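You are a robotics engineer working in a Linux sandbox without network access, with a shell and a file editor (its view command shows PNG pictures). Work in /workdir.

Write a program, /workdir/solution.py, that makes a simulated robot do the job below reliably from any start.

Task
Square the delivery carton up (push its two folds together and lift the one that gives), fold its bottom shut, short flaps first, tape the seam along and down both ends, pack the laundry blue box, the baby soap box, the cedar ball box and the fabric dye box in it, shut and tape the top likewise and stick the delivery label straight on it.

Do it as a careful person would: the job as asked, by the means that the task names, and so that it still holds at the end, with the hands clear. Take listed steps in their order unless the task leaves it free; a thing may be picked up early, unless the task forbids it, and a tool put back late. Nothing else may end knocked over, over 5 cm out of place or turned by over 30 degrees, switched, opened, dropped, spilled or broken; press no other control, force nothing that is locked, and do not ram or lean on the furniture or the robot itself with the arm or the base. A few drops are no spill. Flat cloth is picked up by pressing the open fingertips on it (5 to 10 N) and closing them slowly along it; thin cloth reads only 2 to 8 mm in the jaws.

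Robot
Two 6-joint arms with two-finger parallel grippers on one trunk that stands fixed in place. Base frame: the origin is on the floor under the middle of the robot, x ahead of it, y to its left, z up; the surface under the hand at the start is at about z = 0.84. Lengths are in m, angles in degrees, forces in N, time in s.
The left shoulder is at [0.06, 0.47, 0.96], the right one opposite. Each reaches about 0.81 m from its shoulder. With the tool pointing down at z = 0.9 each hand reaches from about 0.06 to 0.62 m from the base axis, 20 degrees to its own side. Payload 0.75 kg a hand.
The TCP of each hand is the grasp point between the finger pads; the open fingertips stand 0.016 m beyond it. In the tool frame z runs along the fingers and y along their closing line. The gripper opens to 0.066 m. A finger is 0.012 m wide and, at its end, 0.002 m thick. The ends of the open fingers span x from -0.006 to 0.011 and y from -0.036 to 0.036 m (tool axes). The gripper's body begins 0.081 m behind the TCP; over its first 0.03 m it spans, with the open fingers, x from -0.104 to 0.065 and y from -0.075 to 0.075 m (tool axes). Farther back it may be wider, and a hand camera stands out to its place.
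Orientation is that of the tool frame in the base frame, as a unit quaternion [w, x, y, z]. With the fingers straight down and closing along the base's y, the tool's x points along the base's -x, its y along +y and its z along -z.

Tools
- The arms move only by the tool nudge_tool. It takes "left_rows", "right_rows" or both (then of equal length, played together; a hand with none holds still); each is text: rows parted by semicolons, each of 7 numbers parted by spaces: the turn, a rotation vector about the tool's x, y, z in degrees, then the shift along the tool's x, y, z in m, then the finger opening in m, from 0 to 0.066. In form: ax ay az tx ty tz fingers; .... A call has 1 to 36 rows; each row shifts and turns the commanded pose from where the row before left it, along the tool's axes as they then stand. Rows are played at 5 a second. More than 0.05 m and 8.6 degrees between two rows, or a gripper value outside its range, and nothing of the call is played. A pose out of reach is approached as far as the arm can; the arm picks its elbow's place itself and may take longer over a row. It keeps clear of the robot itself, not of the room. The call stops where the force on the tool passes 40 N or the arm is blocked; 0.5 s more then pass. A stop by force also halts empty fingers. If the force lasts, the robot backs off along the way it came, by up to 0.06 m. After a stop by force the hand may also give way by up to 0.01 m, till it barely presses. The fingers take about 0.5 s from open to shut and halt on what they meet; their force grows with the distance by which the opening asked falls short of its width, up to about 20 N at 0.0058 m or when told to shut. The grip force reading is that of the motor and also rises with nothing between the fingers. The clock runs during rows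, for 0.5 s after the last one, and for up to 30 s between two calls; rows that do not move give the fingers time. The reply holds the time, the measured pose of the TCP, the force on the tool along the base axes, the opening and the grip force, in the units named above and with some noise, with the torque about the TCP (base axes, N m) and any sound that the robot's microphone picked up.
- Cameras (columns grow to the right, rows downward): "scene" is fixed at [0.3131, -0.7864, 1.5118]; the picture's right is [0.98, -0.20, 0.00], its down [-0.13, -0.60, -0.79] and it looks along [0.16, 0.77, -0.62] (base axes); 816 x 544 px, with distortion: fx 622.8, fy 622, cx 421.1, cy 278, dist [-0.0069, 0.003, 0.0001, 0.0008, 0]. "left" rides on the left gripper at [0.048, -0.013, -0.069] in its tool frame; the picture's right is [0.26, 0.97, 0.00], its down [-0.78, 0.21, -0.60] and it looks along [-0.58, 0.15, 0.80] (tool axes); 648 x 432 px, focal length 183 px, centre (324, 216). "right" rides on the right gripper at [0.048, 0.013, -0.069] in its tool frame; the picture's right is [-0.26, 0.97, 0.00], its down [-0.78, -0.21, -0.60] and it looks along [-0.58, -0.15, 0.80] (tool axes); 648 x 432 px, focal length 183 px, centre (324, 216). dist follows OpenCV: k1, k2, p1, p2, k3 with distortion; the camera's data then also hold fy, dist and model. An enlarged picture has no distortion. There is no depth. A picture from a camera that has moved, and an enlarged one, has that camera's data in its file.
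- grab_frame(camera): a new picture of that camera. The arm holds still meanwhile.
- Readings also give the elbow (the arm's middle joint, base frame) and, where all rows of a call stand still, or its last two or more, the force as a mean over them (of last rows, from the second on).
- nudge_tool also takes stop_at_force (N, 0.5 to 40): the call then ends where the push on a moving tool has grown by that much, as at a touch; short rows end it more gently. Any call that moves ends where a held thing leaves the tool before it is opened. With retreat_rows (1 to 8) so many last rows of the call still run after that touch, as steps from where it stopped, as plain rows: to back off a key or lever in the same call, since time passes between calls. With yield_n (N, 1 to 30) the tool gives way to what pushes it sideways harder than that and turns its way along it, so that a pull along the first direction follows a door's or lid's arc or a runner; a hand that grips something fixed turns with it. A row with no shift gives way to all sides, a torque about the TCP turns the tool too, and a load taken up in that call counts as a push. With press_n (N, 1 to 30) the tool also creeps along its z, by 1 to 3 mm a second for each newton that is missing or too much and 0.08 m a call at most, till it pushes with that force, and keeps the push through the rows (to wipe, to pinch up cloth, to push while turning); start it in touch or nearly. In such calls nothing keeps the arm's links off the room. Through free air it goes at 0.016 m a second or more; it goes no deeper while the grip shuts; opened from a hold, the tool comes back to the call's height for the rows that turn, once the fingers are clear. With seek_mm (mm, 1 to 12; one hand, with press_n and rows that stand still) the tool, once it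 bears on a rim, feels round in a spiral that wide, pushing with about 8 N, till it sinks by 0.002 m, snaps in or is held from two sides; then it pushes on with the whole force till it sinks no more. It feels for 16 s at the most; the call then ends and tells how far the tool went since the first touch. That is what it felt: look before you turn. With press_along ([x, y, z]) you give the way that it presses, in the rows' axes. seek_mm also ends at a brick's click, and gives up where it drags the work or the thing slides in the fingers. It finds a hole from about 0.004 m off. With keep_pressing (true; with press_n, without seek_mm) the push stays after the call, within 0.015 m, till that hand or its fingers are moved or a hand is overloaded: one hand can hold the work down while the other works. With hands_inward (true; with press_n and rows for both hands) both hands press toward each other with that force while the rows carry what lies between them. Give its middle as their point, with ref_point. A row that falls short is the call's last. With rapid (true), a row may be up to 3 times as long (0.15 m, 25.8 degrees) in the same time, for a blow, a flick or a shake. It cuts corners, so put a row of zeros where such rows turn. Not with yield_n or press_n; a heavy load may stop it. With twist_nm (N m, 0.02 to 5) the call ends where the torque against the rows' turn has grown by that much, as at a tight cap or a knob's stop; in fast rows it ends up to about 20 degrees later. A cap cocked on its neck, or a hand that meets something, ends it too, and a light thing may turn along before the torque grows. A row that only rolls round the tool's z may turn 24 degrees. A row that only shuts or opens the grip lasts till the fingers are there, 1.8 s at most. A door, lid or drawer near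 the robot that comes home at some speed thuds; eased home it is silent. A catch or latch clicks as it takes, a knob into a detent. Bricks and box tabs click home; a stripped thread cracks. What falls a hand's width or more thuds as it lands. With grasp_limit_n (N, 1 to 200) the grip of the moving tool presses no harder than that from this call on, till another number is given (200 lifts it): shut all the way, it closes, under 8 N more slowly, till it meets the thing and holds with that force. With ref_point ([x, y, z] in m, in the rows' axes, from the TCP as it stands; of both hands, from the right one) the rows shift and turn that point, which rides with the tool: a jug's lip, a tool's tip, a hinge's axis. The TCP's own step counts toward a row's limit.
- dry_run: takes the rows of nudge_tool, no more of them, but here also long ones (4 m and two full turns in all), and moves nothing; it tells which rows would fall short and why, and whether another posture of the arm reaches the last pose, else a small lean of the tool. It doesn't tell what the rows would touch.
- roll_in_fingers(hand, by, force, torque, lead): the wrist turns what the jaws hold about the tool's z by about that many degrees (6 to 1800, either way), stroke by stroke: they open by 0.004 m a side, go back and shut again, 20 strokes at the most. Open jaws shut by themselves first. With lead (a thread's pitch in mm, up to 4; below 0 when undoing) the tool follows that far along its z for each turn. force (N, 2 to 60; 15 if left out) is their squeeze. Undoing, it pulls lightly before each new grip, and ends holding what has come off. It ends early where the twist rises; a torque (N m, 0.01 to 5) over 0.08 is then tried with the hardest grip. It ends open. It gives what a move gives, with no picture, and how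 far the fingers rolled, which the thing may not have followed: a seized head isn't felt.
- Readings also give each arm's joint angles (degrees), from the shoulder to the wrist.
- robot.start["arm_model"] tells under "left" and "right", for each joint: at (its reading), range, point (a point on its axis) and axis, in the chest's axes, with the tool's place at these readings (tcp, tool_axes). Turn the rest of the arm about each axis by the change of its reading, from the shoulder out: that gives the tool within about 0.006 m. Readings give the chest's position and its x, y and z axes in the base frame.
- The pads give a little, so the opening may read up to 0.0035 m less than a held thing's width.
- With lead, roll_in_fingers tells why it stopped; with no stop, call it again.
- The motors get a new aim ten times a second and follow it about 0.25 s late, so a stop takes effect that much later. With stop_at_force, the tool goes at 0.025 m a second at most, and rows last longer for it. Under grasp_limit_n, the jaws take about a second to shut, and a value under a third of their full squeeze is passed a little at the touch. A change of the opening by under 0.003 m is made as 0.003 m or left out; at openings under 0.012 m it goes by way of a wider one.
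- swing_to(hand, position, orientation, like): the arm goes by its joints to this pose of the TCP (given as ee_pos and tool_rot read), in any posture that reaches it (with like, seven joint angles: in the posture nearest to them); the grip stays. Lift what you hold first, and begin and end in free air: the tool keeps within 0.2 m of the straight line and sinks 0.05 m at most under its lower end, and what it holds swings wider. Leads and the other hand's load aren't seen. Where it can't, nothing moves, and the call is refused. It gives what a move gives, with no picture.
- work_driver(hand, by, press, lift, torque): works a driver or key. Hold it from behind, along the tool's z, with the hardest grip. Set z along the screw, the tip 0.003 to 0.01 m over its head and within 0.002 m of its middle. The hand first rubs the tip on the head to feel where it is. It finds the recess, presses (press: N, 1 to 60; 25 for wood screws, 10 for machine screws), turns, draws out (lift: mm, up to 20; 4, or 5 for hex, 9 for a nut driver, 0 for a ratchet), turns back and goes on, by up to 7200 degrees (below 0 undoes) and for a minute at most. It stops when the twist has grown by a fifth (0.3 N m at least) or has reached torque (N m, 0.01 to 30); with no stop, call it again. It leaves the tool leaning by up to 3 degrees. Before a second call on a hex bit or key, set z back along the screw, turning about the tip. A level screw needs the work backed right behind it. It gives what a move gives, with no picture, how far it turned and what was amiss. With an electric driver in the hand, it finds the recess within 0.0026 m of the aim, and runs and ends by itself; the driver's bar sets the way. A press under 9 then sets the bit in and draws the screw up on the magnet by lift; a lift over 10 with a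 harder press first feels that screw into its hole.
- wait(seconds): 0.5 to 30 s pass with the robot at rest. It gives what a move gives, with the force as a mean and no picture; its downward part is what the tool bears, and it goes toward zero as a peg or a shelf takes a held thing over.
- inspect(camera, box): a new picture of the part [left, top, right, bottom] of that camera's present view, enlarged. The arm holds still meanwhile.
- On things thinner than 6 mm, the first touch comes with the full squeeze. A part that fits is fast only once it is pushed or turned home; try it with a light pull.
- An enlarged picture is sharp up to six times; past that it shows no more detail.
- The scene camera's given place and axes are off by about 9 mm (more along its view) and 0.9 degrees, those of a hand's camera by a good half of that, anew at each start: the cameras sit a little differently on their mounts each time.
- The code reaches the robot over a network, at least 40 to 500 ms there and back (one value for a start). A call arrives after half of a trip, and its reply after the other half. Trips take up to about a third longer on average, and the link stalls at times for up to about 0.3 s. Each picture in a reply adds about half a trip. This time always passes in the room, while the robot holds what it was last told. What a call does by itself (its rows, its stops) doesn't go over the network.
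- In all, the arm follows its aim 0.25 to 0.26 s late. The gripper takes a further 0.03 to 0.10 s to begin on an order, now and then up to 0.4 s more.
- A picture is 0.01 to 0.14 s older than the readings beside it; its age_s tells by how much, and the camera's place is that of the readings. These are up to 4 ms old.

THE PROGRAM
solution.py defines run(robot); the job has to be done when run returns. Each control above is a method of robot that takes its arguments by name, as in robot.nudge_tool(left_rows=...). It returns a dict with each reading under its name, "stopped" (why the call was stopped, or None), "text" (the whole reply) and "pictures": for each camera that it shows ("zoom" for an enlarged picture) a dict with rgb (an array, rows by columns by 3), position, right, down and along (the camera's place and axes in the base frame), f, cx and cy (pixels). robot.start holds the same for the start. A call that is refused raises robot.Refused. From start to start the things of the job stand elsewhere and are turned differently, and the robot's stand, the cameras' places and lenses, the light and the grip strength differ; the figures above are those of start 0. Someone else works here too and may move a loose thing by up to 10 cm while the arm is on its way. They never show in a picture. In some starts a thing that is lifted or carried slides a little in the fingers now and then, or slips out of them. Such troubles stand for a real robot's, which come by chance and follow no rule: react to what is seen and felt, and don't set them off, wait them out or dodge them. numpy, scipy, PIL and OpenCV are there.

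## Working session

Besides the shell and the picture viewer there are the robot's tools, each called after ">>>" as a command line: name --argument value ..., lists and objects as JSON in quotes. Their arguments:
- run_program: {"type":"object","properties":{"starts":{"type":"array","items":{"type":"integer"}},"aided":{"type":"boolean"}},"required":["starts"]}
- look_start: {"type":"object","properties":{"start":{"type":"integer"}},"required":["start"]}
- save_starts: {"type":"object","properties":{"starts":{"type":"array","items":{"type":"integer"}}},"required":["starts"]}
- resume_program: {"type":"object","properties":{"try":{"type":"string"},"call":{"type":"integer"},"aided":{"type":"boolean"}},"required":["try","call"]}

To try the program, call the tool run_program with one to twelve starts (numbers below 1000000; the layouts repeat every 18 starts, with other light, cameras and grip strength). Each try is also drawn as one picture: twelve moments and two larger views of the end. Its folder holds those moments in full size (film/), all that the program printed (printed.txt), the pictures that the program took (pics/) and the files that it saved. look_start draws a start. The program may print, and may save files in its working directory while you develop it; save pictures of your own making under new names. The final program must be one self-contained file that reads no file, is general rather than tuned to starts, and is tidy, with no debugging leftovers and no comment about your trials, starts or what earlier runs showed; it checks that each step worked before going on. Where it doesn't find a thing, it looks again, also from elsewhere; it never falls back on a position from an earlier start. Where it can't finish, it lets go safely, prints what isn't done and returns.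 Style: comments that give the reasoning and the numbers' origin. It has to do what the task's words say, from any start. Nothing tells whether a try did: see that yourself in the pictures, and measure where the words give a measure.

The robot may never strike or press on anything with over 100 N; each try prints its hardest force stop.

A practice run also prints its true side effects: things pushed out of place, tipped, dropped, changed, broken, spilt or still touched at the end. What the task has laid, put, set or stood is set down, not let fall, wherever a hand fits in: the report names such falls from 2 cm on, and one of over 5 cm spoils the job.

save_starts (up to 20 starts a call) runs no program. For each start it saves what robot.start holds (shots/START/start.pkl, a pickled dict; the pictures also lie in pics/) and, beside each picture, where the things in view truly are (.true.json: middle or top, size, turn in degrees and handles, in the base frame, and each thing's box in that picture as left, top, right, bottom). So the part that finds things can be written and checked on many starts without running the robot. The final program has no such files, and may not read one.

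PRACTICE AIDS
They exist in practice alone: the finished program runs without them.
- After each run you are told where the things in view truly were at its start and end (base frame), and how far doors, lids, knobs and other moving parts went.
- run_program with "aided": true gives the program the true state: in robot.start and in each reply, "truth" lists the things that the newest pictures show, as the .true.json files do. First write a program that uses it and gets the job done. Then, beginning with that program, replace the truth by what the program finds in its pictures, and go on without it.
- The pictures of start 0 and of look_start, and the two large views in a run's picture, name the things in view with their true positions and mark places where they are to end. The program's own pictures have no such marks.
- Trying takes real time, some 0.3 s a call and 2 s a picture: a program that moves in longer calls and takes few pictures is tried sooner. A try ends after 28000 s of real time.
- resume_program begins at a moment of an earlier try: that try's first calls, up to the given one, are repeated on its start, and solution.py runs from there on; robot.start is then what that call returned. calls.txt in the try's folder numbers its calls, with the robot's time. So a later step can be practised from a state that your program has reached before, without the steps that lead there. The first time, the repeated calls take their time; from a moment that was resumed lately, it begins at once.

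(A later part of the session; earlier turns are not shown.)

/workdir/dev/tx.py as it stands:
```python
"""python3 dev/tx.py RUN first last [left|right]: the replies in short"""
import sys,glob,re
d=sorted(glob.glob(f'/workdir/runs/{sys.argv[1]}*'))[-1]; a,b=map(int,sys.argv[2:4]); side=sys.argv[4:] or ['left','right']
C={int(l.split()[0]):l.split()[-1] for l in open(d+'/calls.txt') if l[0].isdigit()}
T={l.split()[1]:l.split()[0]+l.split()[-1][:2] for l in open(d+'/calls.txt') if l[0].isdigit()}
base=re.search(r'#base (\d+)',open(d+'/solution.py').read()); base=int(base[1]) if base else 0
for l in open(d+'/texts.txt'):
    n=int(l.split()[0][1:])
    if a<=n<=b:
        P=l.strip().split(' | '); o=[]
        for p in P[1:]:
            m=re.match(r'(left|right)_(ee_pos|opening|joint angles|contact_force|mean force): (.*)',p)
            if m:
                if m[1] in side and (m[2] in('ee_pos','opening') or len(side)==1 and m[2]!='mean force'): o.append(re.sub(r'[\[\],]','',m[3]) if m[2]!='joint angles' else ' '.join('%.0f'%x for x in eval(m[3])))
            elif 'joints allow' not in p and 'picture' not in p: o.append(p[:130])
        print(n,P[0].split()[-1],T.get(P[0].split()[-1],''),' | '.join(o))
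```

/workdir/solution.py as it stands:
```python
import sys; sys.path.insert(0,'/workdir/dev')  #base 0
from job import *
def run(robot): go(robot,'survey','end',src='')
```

```bash
cd /workdir; cat dev/tr.py; sed -n '/== tape/,$p' runs/109_start14/log.txt | cut -c1-200; python3 dev/tr.py 109_start14 262 282
```

```text
"""python3 dev/tr.py RUN a b: per call the true carton against the believed one, the tips and the roller"""
from job import *
def rows(run):
    f=open(sorted(glob.glob(f'/workdir/runs/{run}*/trace.pkl'))[-1],'rb'); o=[]
    while True:
        try: o.append(pickle.load(f))
        except EOFError: return o
def S(v): return ' '.join('%d'%x for x in np.round(v))
if __name__=='__main__':
    a,b=map(int,sys.argv[2:4]); old=None
    for r in rows(sys.argv[1]):
        if not r['carton']: continue
        B=Carton(Pose(*r['carton'][:2]),*r['carton'][2:]); t=old=tmodel(fake(r['truth']),old) or old
        if not a<=r['n']<=b: continue
        if not t.lies: t=canon(t,B.seam)
        d=B.pose.inv()*t.pose; L,R=[Pose(x[0],x[1]) for x in r['arms']]; Ti=t.pose.inv()
        o=[r['n'],'dC',S(d.p*1000),'/',' '.join('%.1f'%x for x in turn_of(d.R)),'sh%.0f'%t.shear,S(t.flaps[1]),'| L',S((Ti(L.ahead(TIP).p)-LID*Z)*1000)]
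        g=r['truth'].get('red tape gun')
        if r['gun'] and g:
            P=R.inv(); c=P(g['centre']); u=unit(c-P(g['handles'][0])-.0165*Y); w=unit(np.cross(u,Y)); G=R*Pose(c,np.column_stack([u,np.cross(w,u),w]))
            I=Pose(*r['gun']); goal=Pose(*r['arms'][1][2:4]); ax=Ti.R@G.R[:,2]
            o+=['| ro',S((Ti(G(ROLLER))-LID*Z)*1000),'ax',S(np.degrees(ax[::2])*np.sign(ax[1])),'defl',S(Ti.R@((R*I)(ROLLER)-(goal*I)(ROLLER))*1000)]
        else: o+=['| R',S((Ti(R.ahead(TIP).p)-LID*Z)*1000),'op',S([x[4]*1000 for x in r['arms']])]
        print(*o,*[h[7:] for h in r['heard']])
== tape call 163 t=344 made 162
[165] see gun 0.83 err [4.2 -0.5 -0.1] yaw 1.1
[167] see gun 0.66 err [2.5 0.1 -0.2] yaw 1.3
[176] see gun 0.77 err [1.7 1.1 0. ] yaw 0.9
[178] see gun 0.57 err [3.7 0.4 0. ] yaw 1.0
[189] see gun held 0.62 roller err [-3 -4 0] piv -1.0 true -0.4 [-71 17 -54]
[194] see carton 0.77 [379 -178 966] s 119 sh 92 [54 91 52 90] err [1.1 -0.1 -0.6] 0.1 -0.7 [1 2 -1 -1]
[200] see gun held 0.36 roller err [-9 -5 -7] piv -3.6 true -0.5 [-71 19 -54]
[244] see gun held 0.65 roller err [-1 -2 -2] piv -3.4 true -3.0 [-73 16 -55]
[259] see gun held 0.60 roller err [-2 -2 -5] piv -3.4 true -2.8 [-72 16 -55]
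refused right [76. 17. 76. 7. -34. -6.] [24. -6. 61. -40. 19. -25.] it found no way there; nothing moved
refused right [55. 8. 70. -12. -13. -14.] [24. -6. 61. -40. 19. -25.] it found no way there; nothing moved
[281] see carton 0.14 [267 -136 966] s 96 sh 94 [88 90 90 90] err [57.7 0.7 63.4] 6.4 1.6 [-2 0 1 0]
[285] see carton 0.13 [265 -145 966] s 96 sh 86 [90 90 90 90] err [55.7 -8.3 63.5] 6.2 -7.1 [1 0 1 0]
[289] see carton 0.14 [276 -137 966] s 89 sh 88 [54 90 49 90] err [66.2 0.2 63.5] -0.3 -4.7 [-36 0 -40 -1]
TROUBLE the carton was not found as it should be call 289
 at call 289 see_carton:223 < attempt:83 < achieve:68 < go:81
262 dC 117 129 -63 / -49.3 13.0 -27.0 sh93 90 90 89 90 | L 119 -233 -78 | ro 95 -429 304 ax -45 -9 defl 38 -253 259
264 dC 117 129 -63 / -49.3 13.0 -27.0 sh93 90 90 89 90 | L 119 -233 -78 | ro 59 -520 333 ax -44 2 defl -29 -90 25
266 dC 117 129 -63 / -49.3 13.0 -27.0 sh93 90 90 89 90 | L 119 -233 -78 | ro 22 -588 309 ax -32 19 defl -33 -64 -26
267 dC 117 129 -63 / -49.3 13.0 -27.0 sh93 90 90 89 90 | L 119 -233 -78 | ro -33 -633 275 ax -14 27 defl -48 -44 -39
268 dC 117 129 -63 / -49.3 13.0 -27.0 sh93 90 90 89 90 | L 120 -233 -78 | ro -582 -309 -185 ax 3 -34 defl -552 329 -475
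269 dC 117 129 -63 / -49.3 13.0 -27.0 sh93 90 90 89 90 | L 120 -234 -77 | ro -579 -224 -245 ax 2 -36 defl 3 97 -75
270 dC 117 129 -63 / -49.3 13.0 -27.0 sh93 90 90 89 90 | L 120 -234 -77 | ro -580 -172 -285 ax 2 -36 defl -1 5 -1
271 dC 117 129 -63 / -49.3 13.0 -27.0 sh93 90 90 89 90 | L 120 -234 -77 | ro -578 -173 -287 ax 2 -36 defl 1 3 -2
272 dC 117 129 -63 / -49.3 13.0 -27.0 sh93 90 90 89 90 | L 120 -234 -77 | ro -579 -175 -285 ax 2 -36 defl 0 0 0
273 dC 117 129 -63 / -49.3 13.0 -27.0 sh93 90 90 89 90 | L 120 -234 -77 | ro -579 -157 -301 ax 2 -36 defl 0 0 -1
274 dC 117 129 -63 / -49.3 13.0 -27.0 sh93 90 90 89 90 | L 120 -234 -76 | R -556 -55 -107 op 0 50
275 dC 117 129 -63 / -49.4 12.9 -27.0 sh93 90 90 89 90 | L 120 -235 -77 | R -557 -56 -107 op 66 50
276 dC 117 129 -63 / -49.3 12.9 -27.1 sh93 90 90 89 90 | L 146 -217 27 | R -557 -57 -106 op 66 50
277 dC 117 129 -63 / -49.3 12.9 -27.0 sh93 90 90 89 90 | L 146 -217 27 | R -557 -57 -106 op 66 50
278 dC 117 129 -63 / -49.3 12.9 -27.0 sh93 90 90 89 90 | L 147 -216 27 | R -557 -58 -105 op 66 66
279 dC 117 129 -63 / -49.3 12.9 -27.0 sh93 89 90 89 90 | L 147 -216 27 | R -154 -226 75 op 66 66
280 dC 117 129 -63 / -49.3 12.9 -27.0 sh93 89 90 89 90 | L 147 -216 27 | R -154 -226 75 op 66 66
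281 dC 117 129 -63 / -49.3 12.9 -27.0 sh93 89 90 89 90 | L 147 -216 27 | R -154 -226 75 op 66 66
282 dC 117 129 -63 / -49.3 12.9 -27.0 sh93 89 90 89 90 | L 90 -172 81 | R -154 -227 77 op 66 66
```

```bash
cd /workdir; python3 dev/tr.py 109_start14 222 261; sed -n 1,27p src/n_tape.py
```

```text
222 dC 118 129 -63 / -48.9 12.8 -27.1 sh93 90 90 90 90 | L 72 -188 -135 | ro 13 -167 -77 ax -26 41 defl 3 5 -1
223 dC 118 129 -63 / -48.9 12.8 -27.1 sh93 90 90 90 90 | L 72 -187 -135 | ro 44 -158 -65 ax -26 41 defl 3 3 -2
224 dC 118 129 -63 / -48.9 12.8 -27.1 sh93 90 90 90 90 | L 72 -186 -136 | ro 58 -168 -49 ax -26 40 defl 3 7 -2
225 dC 118 129 -63 / -48.9 12.8 -27.1 sh93 90 90 90 90 | L 72 -186 -136 | ro 67 -164 -48 ax -26 40 defl 1 6 -4
226 dC 118 129 -63 / -48.9 12.8 -27.1 sh93 90 90 90 90 | L 72 -185 -137 | ro 71 -139 -65 ax -26 39 defl 1 8 -6
227 dC 118 129 -63 / -48.9 12.8 -27.1 sh93 90 90 90 90 | L 72 -186 -137 | ro 59 -149 -66 ax -26 39 defl 1 8 -6
228 dC 118 129 -63 / -48.9 12.8 -27.1 sh93 90 90 90 90 | L 72 -186 -137 | ro 56 -151 -70 ax -26 39 defl 1 5 -5
229 dC 118 129 -63 / -48.9 12.8 -27.1 sh93 90 90 90 90 | L 72 -185 -137 | ro 51 -147 -73 ax -26 39 defl 2 7 -6
230 dC 118 129 -63 / -48.9 12.8 -27.1 sh93 90 90 90 90 | L 72 -185 -137 | ro 48 -147 -74 ax -26 40 defl 2 8 -7
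231 dC 118 129 -63 / -48.9 12.8 -27.1 sh93 90 90 90 90 | L 72 -185 -137 | ro 46 -156 -66 ax -26 40 defl 1 7 -7
232 dC 118 129 -63 / -48.9 12.8 -27.1 sh93 90 90 90 90 | L 72 -185 -137 | ro 47 -144 -79 ax -26 39 defl 1 5 -6
233 dC 118 129 -63 / -48.9 12.8 -27.1 sh93 90 90 90 90 | L 72 -185 -138 | ro 46 -129 -91 ax -26 39 defl 0 2 -4
234 dC 118 129 -63 / -48.8 12.9 -27.1 sh93 90 90 90 90 | L 72 -185 -137 | ro 46 -132 -92 ax -26 39 defl 0 -1 -1
235 dC 118 129 -63 / -49.0 12.7 -27.0 sh93 90 90 90 90 | L 72 -184 -138 | ro 44 -144 -81 ax -26 39 defl 0 7 -8
236 dC 118 129 -63 / -49.0 12.7 -27.0 sh93 90 90 90 90 | L 72 -184 -138 | ro 45 -149 -77 ax -26 39 defl 1 7 -8
237 dC 118 129 -63 / -49.0 12.7 -27.0 sh93 90 90 90 90 | L 72 -184 -138 | ro 43 -158 -69 ax -26 40 defl 0 6 -7
238 dC 118 129 -63 / -49.0 12.7 -27.0 sh93 90 90 90 90 | L 72 -184 -139 | ro 41 -144 -80 ax -26 40 defl -2 4 -5
239 dC 118 129 -63 / -49.0 12.7 -27.0 sh93 90 90 90 90 | L 72 -184 -139 | ro 42 -141 -82 ax -26 40 defl -2 7 -6
240 dC 118 129 -63 / -48.9 12.8 -27.0 sh93 90 90 90 90 | L 72 -184 -139 | ro 44 -131 -93 ax -26 39 defl 0 2 -3
241 dC 118 129 -64 / -49.1 12.8 -27.1 sh93 90 90 90 90 | L 73 -184 -139 | ro 45 -133 -92 ax -26 39 defl 0 -2 -1
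242 dC 117 129 -63 / -49.2 12.9 -27.0 sh93 90 90 90 90 | L 73 -184 -140 | ro 61 -107 -98 ax -26 40 defl 1 6 -5
243 dC 117 129 -63 / -49.2 12.9 -27.0 sh93 90 90 90 90 | L 73 -184 -139 | ro 61 -107 -98 ax -26 40 defl 1 6 -5
244 dC 117 129 -64 / -49.2 12.9 -27.0 sh93 90 90 90 90 | L 73 -184 -139 | ro 61 -107 -98 ax -26 40 defl 0 6 -5
245 dC 117 129 -64 / -49.2 12.9 -27.0 sh93 90 90 90 90 | L 73 -183 -139 | ro 74 -139 -77 ax -28 38 defl 1 10 -7
246 dC 117 129 -64 / -49.2 12.9 -27.0 sh93 90 90 90 90 | L 73 -183 -139 | ro 77 -144 -72 ax -28 38 defl 2 9 -8
247 dC 117 129 -64 / -49.2 12.9 -27.0 sh93 90 90 90 90 | L 73 -183 -139 | ro 63 -154 -74 ax -28 38 defl 1 8 -8
248 dC 117 129 -64 / -49.2 12.9 -27.1 sh93 90 90 90 90 | L 73 -183 -139 | ro 57 -155 -76 ax -28 38 defl -1 5 -7
249 dC 117 129 -64 / -49.2 12.9 -27.1 sh93 90 90 90 90 | L 73 -183 -140 | ro 51 -155 -80 ax -28 38 defl 0 5 -6
250 dC 117 129 -64 / -49.2 12.9 -27.1 sh93 90 90 90 90 | L 73 -183 -140 | ro 51 -162 -76 ax -28 38 defl 0 5 -7
251 dC 117 129 -64 / -49.2 12.9 -27.1 sh93 90 90 89 90 | L 73 -183 -140 | ro 52 -145 -88 ax -28 38 defl 0 5 -7
252 dC 117 129 -64 / -49.2 12.9 -27.1 sh93 90 90 89 90 | L 73 -183 -140 | ro 49 -132 -98 ax -27 38 defl -2 4 -5
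253 dC 117 129 -64 / -49.2 12.9 -27.1 sh93 90 90 89 90 | L 73 -183 -140 | ro 51 -155 -82 ax -28 38 defl 1 6 -7
254 dC 117 129 -64 / -49.2 12.9 -27.1 sh93 90 90 89 90 | L 73 -183 -140 | ro 49 -160 -76 ax -27 38 defl 0 6 -7
255 dC 117 129 -64 / -49.2 12.9 -27.1 sh93 90 90 89 90 | L 73 -183 -140 | ro 49 -148 -87 ax -28 38 defl -1 6 -5
256 dC 117 129 -64 / -49.2 12.9 -27.1 sh93 90 90 89 90 | L 73 -183 -140 | ro 51 -133 -100 ax -28 38 defl 1 5 -4
257 dC 117 129 -64 / -49.2 12.9 -27.1 sh93 90 90 89 90 | L 73 -183 -140 | ro 69 -119 -100 ax -28 38 defl 2 5 -4
258 dC 117 129 -64 / -49.2 12.9 -27.1 sh93 90 90 89 90 | L 73 -183 -140 | ro 68 -119 -99 ax -28 38 defl 2 5 -4
259 dC 117 129 -64 / -49.2 12.9 -27.1 sh93 90 90 89 90 | L 73 -183 -140 | ro 69 -119 -100 ax -28 38 defl 2 5 -4
260 dC 117 129 -64 / -49.2 12.9 -27.1 sh93 90 90 89 90 | L 74 -182 -141 | ro 62 -174 41 ax -28 38 defl 2 7 -9
261 dC 117 129 -63 / -49.3 13.0 -27.0 sh93 90 90 89 90 | L 118 -233 -79 | ro 61 -176 41 ax -28 38 defl 2 7 -8
from m_close import *
# ---------------------------------------------------------------- taping

TAIL = LID - 0.052  # the roller goes this far down the end walls; the tape then reaches 60 mm down
GUN_DEPTH = 0.053  # how far below the handle's axis the TCP is, when the handle lies at the fingers' roots


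def gun_at(roller, seam, lean):
    """The gun with its roller at a point, for taping toward the heading `seam`; at lean 0 its handle is upright."""
    ahead = rot_z(seam) @ X
    x, y = -cosd(lean) * Z - sind(lean) * ahead, sind(lean) * Z - cosd(lean) * ahead
    R = np.column_stack([x, y, np.cross(x, y)])
    return Pose(roller - R @ ROLLER, R)


def twisted(gun, force, give):
    """The gun turned about the grip by `give` degrees per N m of its own weight and of a force on its roller."""
    grip, axis = gun(HANDLE), gun.R[:, 2]
    torque = np.cross(gun(ROLLER) - grip, force) + np.cross(gun((0.02, 0, 0)) - grip, -1.7 * Z)
    return gun.turned(give * axis * (axis @ torque), grip)


class Taping:
    """Takes the tape gun, tapes the seam that faces up, and lays the gun down."""

    def over_handle(self, gun, along, depth):
        """The right tool over the handle of the lying gun, its TCP that far below the handle's axis."""
```

View /workdir/runs/109_start14/film.png

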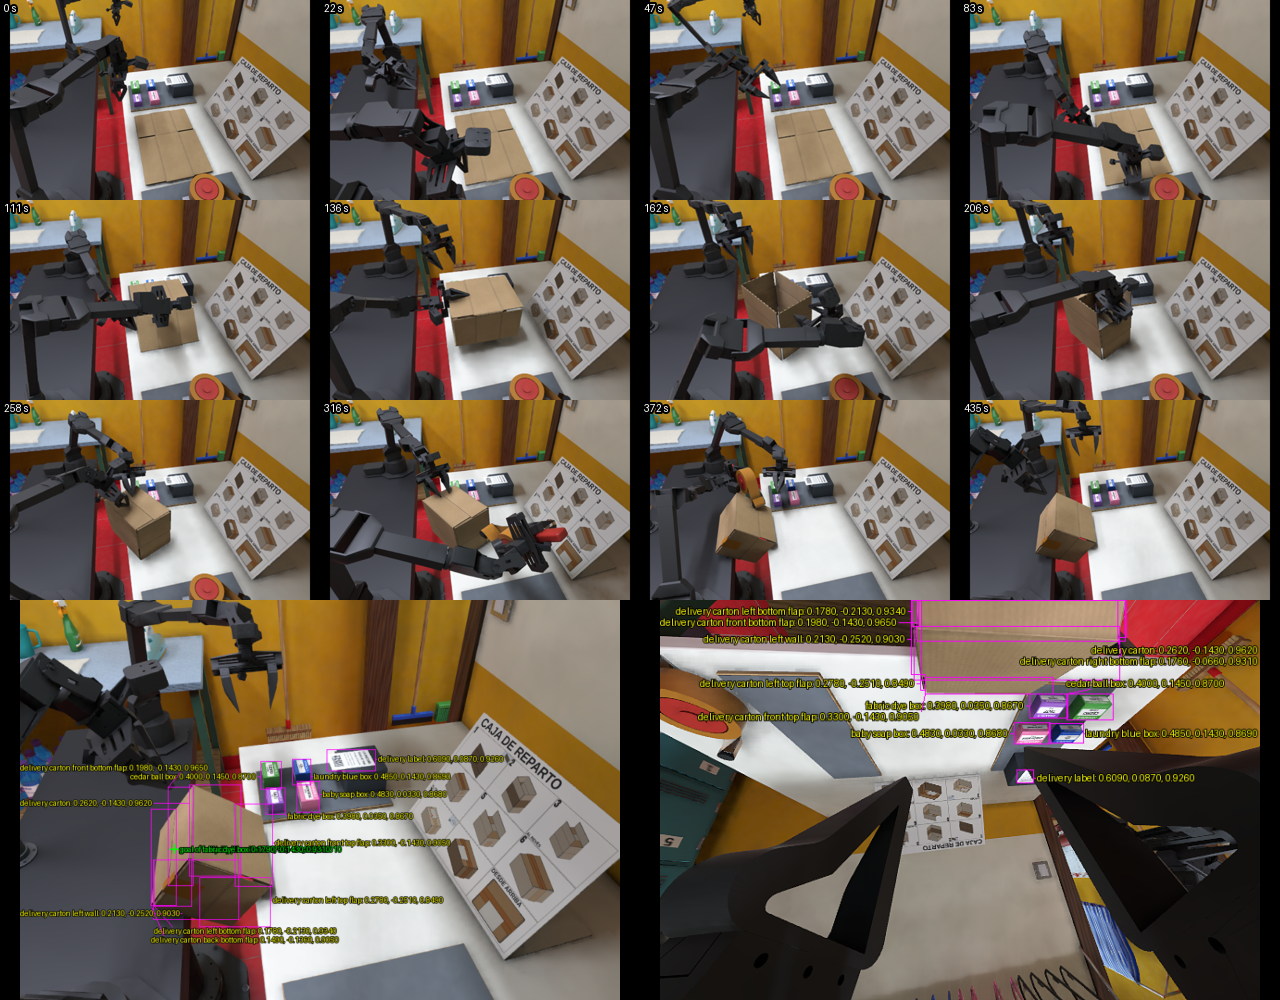

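```bash
cd /workdir; python3 dev/tr.py 109_start14 194 221; grep -E 'edge|== tape' runs/109_start*/log.txt; cat src/o_turn.py
```

```text
194 dC 0 1 0 / 0.1 0.0 0.0 sh93 53 89 53 91 | L 72 -1 69 | ro -192 -14 134 ax 0 -57 defl 1 -1 -2
195 dC 0 1 0 / 0.1 0.0 0.0 sh93 53 89 53 91 | L 70 0 68 | ro -192 -14 134 ax 0 -57 defl 1 -2 -2
196 dC 7 6 3 / -2.2 3.0 -0.2 sh93 90 90 90 91 | L 59 -5 5 | ro -209 -25 121 ax 3 -57 defl 1 -2 -1
197 dC 7 6 3 / -2.2 3.0 -0.2 sh93 90 90 90 91 | L 60 -4 4 | ro -197 47 43 ax 1 3 defl 22 74 -75
198 dC 7 6 3 / -2.2 3.0 -0.2 sh93 90 90 90 91 | L 60 -4 4 | ro -192 -4 -9 ax 0 3 defl 1 -55 -68
199 dC 7 6 3 / -2.2 3.0 -0.2 sh93 90 90 90 91 | L 60 -4 4 | ro -192 -6 -10 ax 0 3 defl -1 3 -6
200 dC 7 5 3 / -2.2 3.1 -0.2 sh93 90 90 90 91 | L 60 -4 4 | ro -192 -5 -9 ax 0 3 defl -1 3 -6
201 dC 7 5 3 / -2.2 3.1 -0.2 sh93 90 90 90 91 | L 60 -4 4 | ro -148 -6 -70 ax 1 3 defl -1 0 -7
202 dC 7 5 3 / -2.2 3.1 -0.2 sh93 90 90 90 91 | L 60 -4 4 | ro -147 -4 -68 ax 0 3 defl 0 1 -8
203 dC 7 5 3 / -2.2 3.1 -0.2 sh93 90 90 90 91 | L 60 -4 4 | ro -147 -3 -65 ax 0 3 defl 1 2 -7
204 dC 7 6 3 / -2.3 3.1 -0.2 sh93 90 90 90 91 | L 60 -4 4 | ro -127 -8 -50 ax 1 3 defl -4 0 -9
205 dC 8 6 3 / -2.3 3.2 -0.2 sh93 90 90 90 91 | L 60 -4 5 | ro -128 -7 -57 ax 2 3 defl -9 -1 -11 rip
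206 dC 9 6 3 / -2.2 3.2 -0.4 sh93 90 90 90 91 | L 58 -5 5 | ro -127 -7 -58 ax 2 3 defl -9 0 -10
207 dC 10 7 3 / -2.2 3.2 -0.7 sh93 90 90 90 91 | L 58 -5 5 | ro -128 -7 -44 ax 0 3 defl -9 0 -15
208 dC 10 7 3 / -2.2 3.2 -0.7 sh93 90 90 90 91 | L 58 -5 5 | ro -127 -8 -41 ax 0 3 defl -10 0 -16 rip
209 dC 10 7 3 / -2.2 3.2 -0.8 sh93 90 90 90 91 | L 57 -5 5 | ro -128 -12 -22 ax 1 3 defl -10 -2 -16 rip
210 dC 10 7 2 / -2.2 3.1 -0.8 sh93 90 90 90 91 | L 58 -5 5 | ro -148 -10 -14 ax -1 3 defl -2 -1 -7
211 dC 10 7 2 / -2.2 3.1 -0.8 sh93 90 90 90 91 | L 58 -4 5 | ro -123 -10 6 ax -1 3 defl 3 2 -7
212 dC 10 7 2 / -2.2 3.1 -0.8 sh93 90 90 90 91 | L 58 -4 5 | ro -125 -9 7 ax -1 3 defl 3 2 -7
213 dC 10 7 2 / -2.2 3.1 -0.8 sh93 90 90 90 91 | L 58 -4 5 | ro -123 -12 13 ax -1 3 defl 4 0 -4
214 dC 10 7 2 / -2.1 2.9 -0.8 sh93 90 90 90 91 | L 58 -4 5 | ro -127 -9 3 ax 0 3 defl -12 0 0 rip
215 dC 10 7 2 / -2.2 3.1 -0.8 sh93 90 90 90 91 | L 58 -4 5 | ro -126 -12 -1 ax 0 2 defl -18 0 2
216 dC 31 15 2 / -4.3 4.7 -3.9 sh93 90 90 90 91 | L 35 -13 5 | ro -129 -23 -6 ax -2 5 defl -30 -1 0
217 dC 41 16 2 / -5.9 6.6 -2.5 sh93 90 90 90 91 | L 24 -15 5 | ro -130 -26 -7 ax 0 6 defl -41 -5 -3
218 dC 147 25 28 / -5.4 33.9 -18.7 sh93 90 90 90 91 | L -43 -109 -41 | ro -133 -64 -120 ax -19 3 defl 2 1 0 snap
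219 dC 118 129 -63 / -48.9 12.7 -27.1 sh93 90 90 90 90 | L 68 -225 -102 | ro -56 -196 -104 ax -27 41 defl 2 2 0 thud
220 dC 118 129 -63 / -48.9 12.8 -27.1 sh93 90 90 90 90 | L 71 -189 -134 | ro -56 -196 -104 ax -27 41 defl 2 2 0
221 dC 118 129 -63 / -48.9 12.8 -27.1 sh93 90 90 90 90 | L 71 -188 -135 | ro -13 -174 -84 ax -27 40 defl 1 4 -2
runs/109_start0/log.txt:edge 0.2738325610533489 0.27794263105835804
runs/109_start0/log.txt:== tape call 163 t=336 made 162
runs/109_start14/log.txt:edge 0.31574028334914545 0.32545454545454544
runs/109_start14/log.txt:== tape call 163 t=344 made 162
runs/109_start17/log.txt:edge 0.2680984972001622 0.33641618497109826
runs/109_start17/log.txt:== tape call 166 t=369 made 165
runs/109_start17/log.txt:== tape2 call 557 t=1145 made 553
runs/109_start2/log.txt:edge 0.321285506938944 0.28378378378378377
runs/109_start2/log.txt:== tape call 192 t=455 made 191
runs/109_start4/log.txt:edge 0.37255053359335366 0.24630541871921183
runs/109_start4/log.txt:== tape call 179 t=363 made 178
runs/109_start5/log.txt:edge 0.27072110092405083 0.2975495915985998
runs/109_start5/log.txt:== tape call 163 t=334 made 162
runs/109_start5/log.txt:== tape2 call 534 t=1028 made 531
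from n_tape import *
# ---------------------------------------------------------------- turning the carton over


class Turning:
    def shift_carton(self, place):
        """Slide the standing carton to a place between the shut fingertips of both hands, set on its end walls.

        Only for a carton that its folded flaps keep square: an open tube would fall flat."""
        carton, rig = self.carton, self.rig
        way = [carton.pose.toward(Pose(vec(*place.p[:2], carton.pose.p[2]), place.R), share) for share in np.linspace(0, 1, 5)]
        blocks = self.blocks(without=carton)

        def hand(arm, R, at, out=0.0):
            pose = tip(vec(arm.side * END, 0, 0.005), R)
            return at * (pose + X * arm.side * (END + out - (pose(finger_points(0))[:, 0] * arm.side).min()))

        def free(arm, R):
            poses = [hand(arm, R, way[0], 0.03)] + [hand(arm, R, at) for at in way]
            return max(map(arm.stretch, poses)) < REACH and next((
                course[0] for course in arm.courses(poses) if gap_to(arm, course[0], carton.blocks()) > 0.02
                and min(gap_to(arm, q, blocks) for q in course) > 0.015 and min(abs(q[4]) for q in course) > 15), None)

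        slants = {}
        for arm in (self.right, self.left):
            for swerve, dip in itertools.product((0, -15, 15, -30, 30, -42), (20, 10, 32)):
                R = aim(90 + 90 * arm.side + swerve, dip)
                like = free(arm, R)
                if isinstance(like, np.ndarray):
                    break
            else:
                raise Trouble(f'the {arm.name} hand cannot reach the end of the carton')
            slants[arm] = R
            self.travel(arm, hand(arm, R, way[0], 0.03), 0, like)
        rig.move({arm: hand(arm, slants[arm], way[0], 0.008) for arm in rig.arms}, speed=0.06)
        rig.settle(*rig.arms)
        stations = [(way[0], 0), (way[0], 3)] + [(at, 6) for at in way] + [(way[-1], 3), (way[-1], 0)]
        rig.move({arm: [arm.pressing(hand(arm, slants[arm], at), at.R @ vec(-arm.side * force, 0, force / 8))
                        for at, force in stations] for arm in rig.arms}, speed=0.03, spin=12)
        rig.move({arm: hand(arm, slants[arm], way[-1], 0.03) for arm in rig.arms}, speed=0.06)
        carton.pose = way[-1]

    def turn_over(self, place):
        """Hold the taped carton between both hands by its end walls, roll it over, and set it down at `place`.

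        The hands are 150 mm across and have to clear the table both before and after, which is 180 mm apart in the
        carton's axes. So the jaws are upright, and the axis lies midway between the two."""
        carton, rig = self.carton, self.rig
        pivot = vec(0, 0, (LID - HINGE[0] - FLAP) / 2)

        def hand(arm, axis, roll, out=0.0):
            seam = heading(axis.R[:, 0])
            R = aim(seam + 180 if arm is self.left else min(seam, max(carton.seam, WRIST_LIMIT)), 0, 90 - roll * arm.side)
            return tip(axis((arm.side * (END + out), 0, 0)), R)

        def squeezing(axis, roll, force=9.0):
            return {arm: arm.pressing(hand(arm, axis, roll), -axis.R[:, 0] * arm.side * force) for arm in rig.arms}

        def bear(stations, speed):
            ways = [squeezing(*station) for station in stations]
            rig.move({arm: [way[arm] for way in ways] for arm in rig.arms}, speed=speed, spin=25)

        start = Pose(carton.pose(pivot), rot_z(carton.seam))
        end = Pose(vec(*place.p[:2], TABLE + LID - pivot[2]), place.R)
        for arm, like in ((self.right, vec(0, 45, 85, 70, 110, -45)), (self.left, vec(-65, 35, 110, -10, -55, 95))):
            self.travel(arm, hand(arm, start, 0, 0.03) + 0.025 * Z, 0.032, like)
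        self.carton_stays()
        rig.move({arm: hand(arm, start, 0, 0.012) for arm in rig.arms}, speed=0.06)
        rig.settle(*rig.arms)
        rig.move({arm: hand(arm, start, 0) for arm in rig.arms}, speed=0.03)
        bear([(start, 0, force) for force in (3, 6, 9)], 0.03)
        bear([(start + height * Z, 0) for height in (0.015, 0.03, 0.045)], 0.05)
        self.carton = Carton(Pose(vec(*place.p[:2], TABLE + LID), place.R), 90, [[90] * 4, [0] * 4])
        bear([(start + 0.045 * Z, roll) for roll in range(5, 181, 5)], 0.08)
        # With the jaws upright again, the carton can turn between them as on hinges.
        bear([(start.toward(end, share) + 0.045 * Z, 180) for share in np.linspace(0, 1, 7)[1:]], 0.06)
        bear([(end + height * Z, 180) for height in (0.03, 0.015, 0.006, 0)], 0.03)
        bear([(end, 180, force) for force in (6, 3, 0)], 0.03)
        rig.move({arm: [hand(arm, end, 180, 0.015) + 0.003 * Z, hand(arm, end, 180, 0.035) + 0.04 * Z] for arm in rig.arms},
                 speed=0.06)
```

```bash
cd /workdir; cat src/p_pack.py; sed -n '/== pack1/,$p' runs/109_start2/log.txt | cut -c1-160 | head -24; python3 dev/tx.py 109_start2 398 445
```

```text
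from o_turn import *
# ---------------------------------------------------------------- packing

SPREAD = -39  # where the long flaps rest after spreading
LEAN = 22  # the right hand holds a box leaning this far along it, so that its camera block fits in the carton
BOX_GRIP = 10  # N; both hands squeeze a box at once, and together no harder than one can
FLOOR = 2 * CARD - LID


def right_grip(box):
    """The right tool in a box's axes: deep and near the middle, so that it keeps the box if that slides a little."""
    return tip(vec(0.009, 0, box.size[2] / 2 - 0.021), aim(180, 90 - LEAN))


class Packing:
    def spread_long_flaps(self):
        """The hand is as wide as the carton, so both long flaps are bent outward first, at once for balance.

        A finger's edge lies across each flap's rim and presses toward the crease, so that friction holds it there."""
        carton, rig, left, right = self.carton, self.rig, self.left, self.right

        def at(arm, angle, share, dip):
            if arm is left:
                flap, R, edge = carton.flap(FAR, angle), aim(carton.seam - 207, dip), vec(0.0155, -0.035, -0.008)
            else:
                flap, R, edge = carton.flap(NEAR, angle), aim(carton.seam - 90, 58), vec(0.0155, 0, -0.008)
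            pose = Pose(flap((-0.082 * arm.side, FLAP, -CARD / 2)) - R @ edge, R)
            force = flap.R @ vec(0, -np.interp(-angle, (20, 65), (5, 1)), 0.76 * crease_force(-angle))
            return arm.pressing(pose, force * share)

        dip = next((dip for dip in range(50, 32, -3) if left.stretch(at(left, -45, 1, dip)) < REACH), 32)
        inward = {arm: carton.pose.R[:, 1] * arm.side for arm in rig.arms}
        for arm in (right, left):
            self.travel(arm, at(arm, 0, 0, dip) + 0.025 * Z + 0.004 * inward[arm], OPEN)
        self.carton_stays()
        rig.settle(*rig.arms)
        rig.move({arm: at(arm, 0, 0, dip) + 0.003 * Z for arm in rig.arms}, speed=0.04)
        rig.move({arm: [at(arm, angle, 1, dip) for angle in sweep(0, -58)] for arm in rig.arms}, speed=0.05)
        self.dwell()
        rig.move({arm: [at(arm, angle, 0, dip) + 0.004 * Z for angle in sweep(-58, -30)] + [at(arm, -30, 0, dip) + 0.03 * Z]
                  for arm in rig.arms}, speed=0.08)
        carton.flaps[TOP, [FAR, NEAR]] = SPREAD

    def box_grip(self, box):
        """How the left hand takes the box: by its rear half, with the camera block trailing."""
        left = self.left
        others = self.blocks(without=box)
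        options = []
        for flip, dip, skew, bank in itertools.product((0, 180), (50, 45, 55), (0, 8, -8, 16, -16), (0, 8, -8)):
            frame = box.pose * Pose(R=rot_z(flip))
            pose = tip(frame((-0.014, 0, box.size[2] / 2 - 0.021)), frame.R @ rot_x(bank) @ aim(skew, dip, 180))
            way = [pose + 0.07 * Z, pose + 0.035 * Z, pose]
            for course in left.courses(way):
                gap = min(gap_to(left, q, others) for q in course)
                options.append((1000 * min(gap, 0.01) - abs(skew) / 6 - abs(bank) / 3 - abs(dip - 50) / 6
                                - 500 * max(0, max(map(left.stretch, way)) - REACH), frame, pose, course[0]))
        if not options:
            raise Trouble(f'the {box.name} is out of reach')
        _, box.pose, pose, like = max(options, key=lambda option: option[0])
        return pose, like

    def pick_box(self, box):
        rig, left = self.rig, self.left
        for _ in range(4):
            pose, like = self.box_grip(box)
            self.travel(left, pose + 0.07 * Z, OPEN, like)
            seen = box.pose
            if self.stays(box, left):
                break
            self.find_box(box)
        else:
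            raise Trouble(f'the {box.name} does not stay where it was seen')
        pose = box.pose * seen.inv() * pose
        rig.move({left: pose + 0.03 * Z}, speed=0.1)
        rig.settle(left)
        rig.move({left: pose}, speed=0.05)
        self.grip_box(left, box)
        rig.move({left: pose + 0.07 * Z}, speed=0.08)

    def grip_box(self, arm, box):
        self.rig.move({arm: 0.0}, hold=5, grasp_limit_n=BOX_GRIP)
        if abs(arm.opening - box.size[1]) > 0.008:
            self.rig.move({arm: OPEN})
            raise Trouble(f'the {box.name} is not between the jaws')
        if box.holder:
            self.let_go(box)
        self.carry(arm, box, 0.06)

    def find_box(self, box):
        """Look for a box that has been moved, or has fallen and may have rolled onto another side."""
        views, near = [self.shot('scene')], box.pose.p
        for swerve in (0, 35, -35):
            views.append(self.watch(self.left, vec(*near[:2], TABLE), 0.3, swerve, 60))
            near = spot(views, box.colours, box.pose.p[:2] - 0.2, box.pose.p[:2] + 0.2, TABLE + 0.03, 0.04)
            tries = [Thing(box.name, box.colours, size) for size in (box.size, box.size[[0, 2, 1]])]
            before, box.pose = box.pose, None
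            scores = [self.search(it, views, Pose(vec(*near[:2], self.support(near) + it.size[2] / 2)), 0.024, range(0, 180, 15))
                      for it in tries]
            box.pose = before
            if max(scores):
                vars(box).update(vars(tries[int(scores[1] > scores[0] + 0.05)]))
                return
        raise Trouble(f'the {box.name} was not found')

    def handing_place(self, box):
        """Where both hands reach the box: over the open carton if can be, and just above its flaps."""
        carton, left, right = self.carton, self.left, self.right
        blocks = self.blocks()
        for along, swerve, pitch in itertools.product((0.04, 0.07, 0.1, 0.14), (-20, -35, -5), (12, 22)):
            place = carton.pose * Pose((along, 0, HINGE[1] + FLAP + 0.036), rot_z(180 + swerve) @ rot_y(pitch))
            ways = {left: [place * box.in_hand.inv()], right: [(place * right_grip(box)).ahead(-back) for back in (0, 0.06)]}
            if all(max(map(arm.stretch, way)) < REACH and any(gap_to(arm, course[0], blocks) > 0.018 for course in arm.courses(way))
                   for arm, way in ways.items()):
                return place
        raise Trouble(f'the hands cannot meet to pass the {box.name}')

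    def hand_over(self, box):
        """Only the right arm reaches down into the carton, so it takes the box from the left hand."""
        rig, left, right = self.rig, self.left, self.right
        for _ in range(3):
            place, before = self.handing_place(box), box.in_hand
            self.travel(left, place * before.inv())
            rig.settle(left)
            self.travel(right, (place * right_grip(box)).ahead(-0.06), OPEN, like=vec(60, 0, 90, 0, 90, 10))
            if self.see_held(box, 'left', 'right') and norm(turn_of(before.R.T @ box.in_hand.R)) < 12:
                break
            self.watch(right, place.p, 0.3)
        take = left.pose * box.in_hand * right_grip(box)
        rig.move({right: take.ahead(-0.035)}, speed=0.06)
        rig.settle(right)
        rig.move({right: take}, speed=0.04)
        self.grip_box(right, box)
        rig.move({left: [OPEN, left.goal - box.pose.R[:, 0] * 0.05, left.goal - box.pose.R[:, 0] * 0.13 + 0.03 * Z]})

    def stow(self, box, end, side):
        """Set the box down in a quarter of the carton. The hand leans toward the middle both ways."""
        carton, rig, right = self.carton, self.rig, self.right

        def at(x, y, height):
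            """However the box has swung in the jaws, the hand keeps its lean; the lowest corner is at that height."""
            R = rot_x(18 * side) @ rot_z(90 + 90 * end) @ right_grip(box).R
            corners = box.in_hand(box.parts[0]) @ R.T
            return carton.pose * Pose(vec(x * end, y * side, FLOOR + height) - vec(*corners.mean(0)[:2], corners[:, 2].min()), R)

        self.travel(right, at(0.04, 0.02, 0.1), like=vec(40, 0, 90, 0, 90, -13 + 90 * end))
        self.carton_stays()
        self.see_held(box, 'right', 'left')
        way = [at(0.04, 0.02, 0.1), at(0.046, 0.027, 0.05)]
        rig.move({right: way[1]}, speed=0.08)
        rig.settle(right)
        # If the arm is held back, the box stands on one that has fallen in; there is room for that under the lid.
        for y, height in ((0.031, 0.025), (0.034, 0.006)):
            rig.move({right: at(0.046, y, height)}, speed=0.04)
            if right.pose.p[2] > right.goal.p[2] + 0.007:
                rig.move({right: right.pose - 0.002 * Z}, speed=0.04)
                break
        self.let_go(box)
        rig.move({right: float(box.size[1] + 0.008)}, hold=2)
        rig.move({right: way[::-1]}, speed=0.08)

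    def pack(self, box, end, side):
        if not box.holder:
            self.pick_box(box)
        if box.holder is self.left:
            self.hand_over(box)
        self.stow(box, end, side)
        self.account_for(box)

    def account_for(self, box):
        """After a box has left the hands: it is in the carton, and needs no place any more, or else on the table."""
        for arm in self.rig.arms:
            self.rig.move({arm: OPEN}, grasp_limit_n=200)
        if self.is_packed(box):
            box.pose = None
        else:
            self.find_box(box)

    def is_packed(self, box):
        """Whether a fifth of a box's top, by its colour, shows within the carton from above."""
        carton = self.carton
        points = carton.pose([(x, y, FLOOR + 0.03) for x in np.arange(-0.1, 0.101, 0.005) for y in np.arange(-0.065, 0.066, 0.005)])
        for swerve in (None, 0, 40):
            view = self.shot('right') if swerve is None else self.watch(self.right, carton.pose.p, 0.26, swerve, 78)
            shown = likeness(view.sample(view.pixels(points)), box.colours)[view.sees(points, carton.blocks())]
            print('packed', box.name, (shown > 0.5).sum() * 0.005 ** 2 / (box.size[0] * box.size[1]))
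            if (shown > 0.5).sum() * 0.005 ** 2 > box.size[0] * box.size[1] / 5:
                return True
        return False
== pack1 call 355 t=830 made 351
[357] see laundry 0.58 err [0.6 0.2 0.3] yaw -0.4
[367] see laundry held 0.74 err [-1. -0.5 -0.1] yaw 0.2 tilt 12
[377] see carton 0.90 [389 -134 892] s 135 sh 89 [-39 2 -33 2] err [2.1 -1. -0.6] 0.9 0.6 [0 0 2 1]
[379] see laundry held 0.89 err [-1.5 2.1 -0.6] yaw 0.4 tilt 18
packed laundry blue box 0.6377551020408163
[392] see carton 0.78 [387 -134 892] s 135 sh 89 [-39 1 -35 1] err [0. -0.2 -0.9] 0.2 0.5 [1 0 0 0]
== pack2 call 392 t=900 made 388
[395] see baby 0.96 err [0.3 -0.5 0.3] yaw -0.1
[398] see baby 0.87 err [0. -2. 0.1] yaw 0.0
[398] see baby 0.61 err [0.7 -2.2 5.7] yaw 0.9
[400] see baby 0.97 err [0.5 -0.1 0.4] yaw -0.1
refused left [-24. 22. 92. -43. 49. -103.] [-56. 22. 62. -97. -11. -75.] it found no way there; nothing moved
refused left [-37. 22. 80. -65. 25. -92.] [-56. 22. 62. -97. -11. -75.] it found no way there; nothing moved
refused left [-56. 22. 62. -97. -11. -75.] [-70. 17. 71. -166. -66. -23.] it found no way there; nothing moved
[419] see baby held 0.48 err [-1.4 -1.8 0.3] yaw -3.5 tilt 13
[428] see baby held 0.43 err [-1.5 -2.6 0.4] yaw -3.4 tilt 13
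[435] see baby held 0.44 err [-2. -2.3 0.7] yaw -3.9 tilt 13
! pack the baby soap box: the baby soap box is not between the jaws
 at call 442 grip_box:84 < hand_over:132 < pack:165 < <lambda>:37 < attempt:78
[448] see carton 0.78 [364 -141 892] s 122 sh 89 [-38 2 -35 -1] err [0.8 0. -0.4] 0.2 0.3 [1 1 0 0]
! pack the baby soap box: not yet
refused left [-72. 18. 51. -167. -87. -19.] [-66. 9. 56. -27. -45. -50.] it found no way there; nothing moved
refused left [-66. 9. 56. -27. -45. -50.] [-62. 22. 63. -5. 66. -163.] it found no way there; nothing moved
398 taken  
399 745.4 395sw 0.4873 0.1694 0.9417 | 0.0658 | 0.2623 -0.2575 1.1234 | 0.0658
400 taken  
401 747.4 397nu 0.4871 0.1708 0.9032 | 0.0658 | 0.2622 -0.2576 1.1234 | 0.0658
402 748.5 398nu 0.4857 0.1709 0.8997 | 0.0658 | 0.2621 -0.2576 1.1234 | 0.0658
403 749.6 399nu 0.4859 0.1701 0.9 | 0.0658 | 0.2621 -0.2577 1.1234 | 0.0658
404 750.9 400nu 0.4866 0.1711 0.9025 | 0.0658 | 0.2621 -0.2577 1.1234 | 0.0658
405 752.5 401nu 0.4875 0.1698 0.8735 | 0.0658 | 0.262 -0.2578 1.1234 | 0.0658
406 756.0 402nu 0.487 0.1707 0.8712 | 0.0524 | 0.2619 -0.2579 1.1235 | 0.0658
407 758.0 403nu 0.4873 0.1724 0.9391 | 0.0479 | 0.2619 -0.258 1.1236 | 0.0658
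409 760.9 404sw 0.5137 0.0309 1.0811 | 0.0479 | 0.2618 -0.258 1.1237 | 0.0658
411 762.8 405sw 0.4995 -0.0223 1.1685 | 0.0479 | 0.262 -0.2581 1.1237 | 0.0658
412 764.5 406sw 0.4515 -0.0619 1.2701 | 0.0479 | 0.262 -0.2581 1.1237 | 0.0658
414 767.1 407sw 0.4013 -0.0393 1.1509 | 0.0479 | 0.2619 -0.2582 1.1238 | 0.0658
415 769.4 408sw 0.2821 -0.0156 1.0644 | 0.047 | 0.2619 -0.2582 1.1239 | 0.0658
416 770.7 409nu 0.2819 -0.0163 1.0662 | 0.0468 | 0.2619 -0.2583 1.1239 | 0.0658
417 772.8 410sw 0.2827 -0.0164 1.0677 | 0.0468 | 0.3104 -0.0762 1.1114 | 0.0658
418 taken  
419 taken  
420 776.9 413sw 0.2827 -0.0164 1.0699 | 0.0468 | 0.2246 -0.1506 1.23 | 0.0658
421 taken  
422 778.9 415sw 0.2839 -0.0165 1.0706 | 0.0468 | 0.2244 -0.1508 1.2298 | 0.0658
423 780.1 416nu 0.2835 -0.0152 1.0656 | 0.0468 | 0.2243 -0.1509 1.2298 | 0.0658
424 781.2 417nu 0.2838 -0.0163 1.0645 | 0.0468 | 0.2242 -0.151 1.2299 | 0.0658
425 782.4 418nu 0.2834 -0.0154 1.0657 | 0.0468 | 0.2241 -0.1511 1.23 | 0.0658
426 784.5 419sw 0.2832 -0.0159 1.0672 | 0.0468 | 0.311 -0.0752 1.1121 | 0.0658
427 taken  
428 taken  
429 788.4 422sw 0.283 -0.0161 1.0691 | 0.0468 | 0.2244 -0.1502 1.2304 | 0.0658
430 taken  
431 790.3 424sw 0.2828 -0.0163 1.0688 | 0.0468 | 0.2243 -0.1505 1.2303 | 0.0658
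432 791.6 425nu 0.2829 -0.0155 1.0657 | 0.0468 | 0.2242 -0.1506 1.2302 | 0.0658
433 793.7 426sw 0.2826 -0.0157 1.0645 | 0.0468 | 0.3113 -0.0755 1.1119 | 0.0658
434 taken  
435 taken  
436 797.7 429sw 0.2829 -0.0159 1.0636 | 0.0468 | 0.2245 -0.1508 1.2301 | 0.0658
437 taken  
438 802.6 431nu 0.2827 -0.0156 1.0628 | 0.0465 | 0.3041 -0.0637 1.0887 | 0.0658
439 803.7 432nu 0.2827 -0.0156 1.0626 | 0.0465 | 0.3051 -0.0623 1.0887 | 0.0658
440 806.2 433nu 0.2823 -0.0135 1.0614 | 0.0465 | 0.3014 -0.0486 1.0704 | 0.0652
441 813.6 434nu 0.2882 -0.012 1.059 | 0.0459 | 0.2949 -0.0455 1.0593 | 0.0
442 815.5 435nu 0.2819 -0.0161 1.0589 | 0.0459 | 0.2957 -0.0441 1.057 | 0.0658
443 816.6 436nu 0.2823 -0.016 1.0589 | 0.0459 | 0.296 -0.0438 1.0568 | 0.0658
444 819.1 437nu 0.2824 -0.0163 1.0589 | 0.0459 | 0.3074 -0.0705 1.1573 | 0.0658
445 821.6 438nu 0.2648 0.0003 1.1605 | 0.0459 | 0.3078 -0.0705 1.1582 | 0.0658
```

```bash
cd /workdir; ls runs/109_start2/looks | tail -22 | tr '\n' ' '; cat dev/show.py; python3 dev/show.py -t 109_start2/looks/400* 109_start2/looks/435* 109_start2/looks/463*; python3 dev/tr.py 109_start2 408 419
```

```text
357_laundry_blue_box.pkl 367_laundry_blue_box_held.pkl 377_carton.pkl 379_laundry_blue_box_held.pkl 392_carton.pkl 395_baby_soap_box.pkl 398_baby_soap_box.pkl 400_baby_soap_box.pkl 419_baby_soap_box_held.pkl 428_baby_soap_box_held.pkl 435_baby_soap_box_held.pkl 448_carton.pkl 463_baby_soap_box_held.pkl 472_baby_soap_box_held.pkl 481_baby_soap_box_held.pkl 493_carton.pkl 500_baby_soap_box_held.pkl 507_baby_soap_box_held.pkl 514_baby_soap_box_held.pkl 526_carton.pkl 528_carton.pkl 530_carton.pkl """python3 show.py [-t] file-glob... : overlays of logged looks (-t: at the true pose)"""
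from job import *
def overlay(path,true=False,w=400):
    j,V,thing,pose,P=undump(path)[:5]; pose=P if true and P else pose
    B=pose.blocks() if isinstance(pose,Carton) else pose(thing.shape); thing=next((t for t in (j.carton,j.gun,j.label,j.feeder,*j.boards,*j.boxes) if t.name==thing.name))
    return [(draw(v,[Outline(v,B,j.things(thing,True),.005).match(thing.colours,4)],crop=B,scale=w),os.path.basename(path)[:14]+' '+v.camera) for v in V]
if __name__=='__main__':
    A=[a for a in sys.argv[1:] if a[0]!='-']; o=[x for a in A for f in sorted(glob.glob('/workdir/runs/'+a+'*')) for x in overlay(f,'-t' in sys.argv)]
    sheet([i for i,_ in o],4,400,tags=[t for _,t in o])
409 dC 0 0 1 / 0.3 0.1 -0.2 sh88 -40 2 -35 1 | L 12 -205 137 | R -4 173 162 op 48 66
411 dC 0 0 1 / 0.2 0.0 -0.2 sh88 -40 2 -35 1 | L -16 -160 226 | R -4 172 162 op 48 66
412 dC 0 0 1 / 0.2 0.0 -0.2 sh88 -40 2 -35 1 | L -10 -100 326 | R -4 172 162 op 48 66
414 dC 0 0 1 / 0.2 0.0 -0.2 sh88 -40 2 -35 1 | L 46 -79 194 | R -4 173 162 op 48 66
415 dC 0 0 1 / -0.2 0.1 -0.1 sh88 -40 1 -35 -1 | L 155 -7 103 | R -5 171 164 op 47 66
416 dC 0 0 1 / 0.2 0.0 -0.1 sh88 -40 1 -35 -1 | L 155 -4 104 | R -4 173 162 op 47 66
417 dC 0 0 1 / 0.2 0.0 -0.1 sh88 -40 1 -35 -1 | L 154 -5 106 | R 100 16 149 op 47 66
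418 dC 0 0 1 / 0.2 0.0 -0.1 sh88 -40 1 -35 -1 | L 154 -5 106 | R 100 16 149 op 47 66
419 dC 0 0 1 / 0.2 0.0 -0.1 sh88 -40 1 -35 -1 | L 154 -5 106 | R 100 16 149 op 47 66
```

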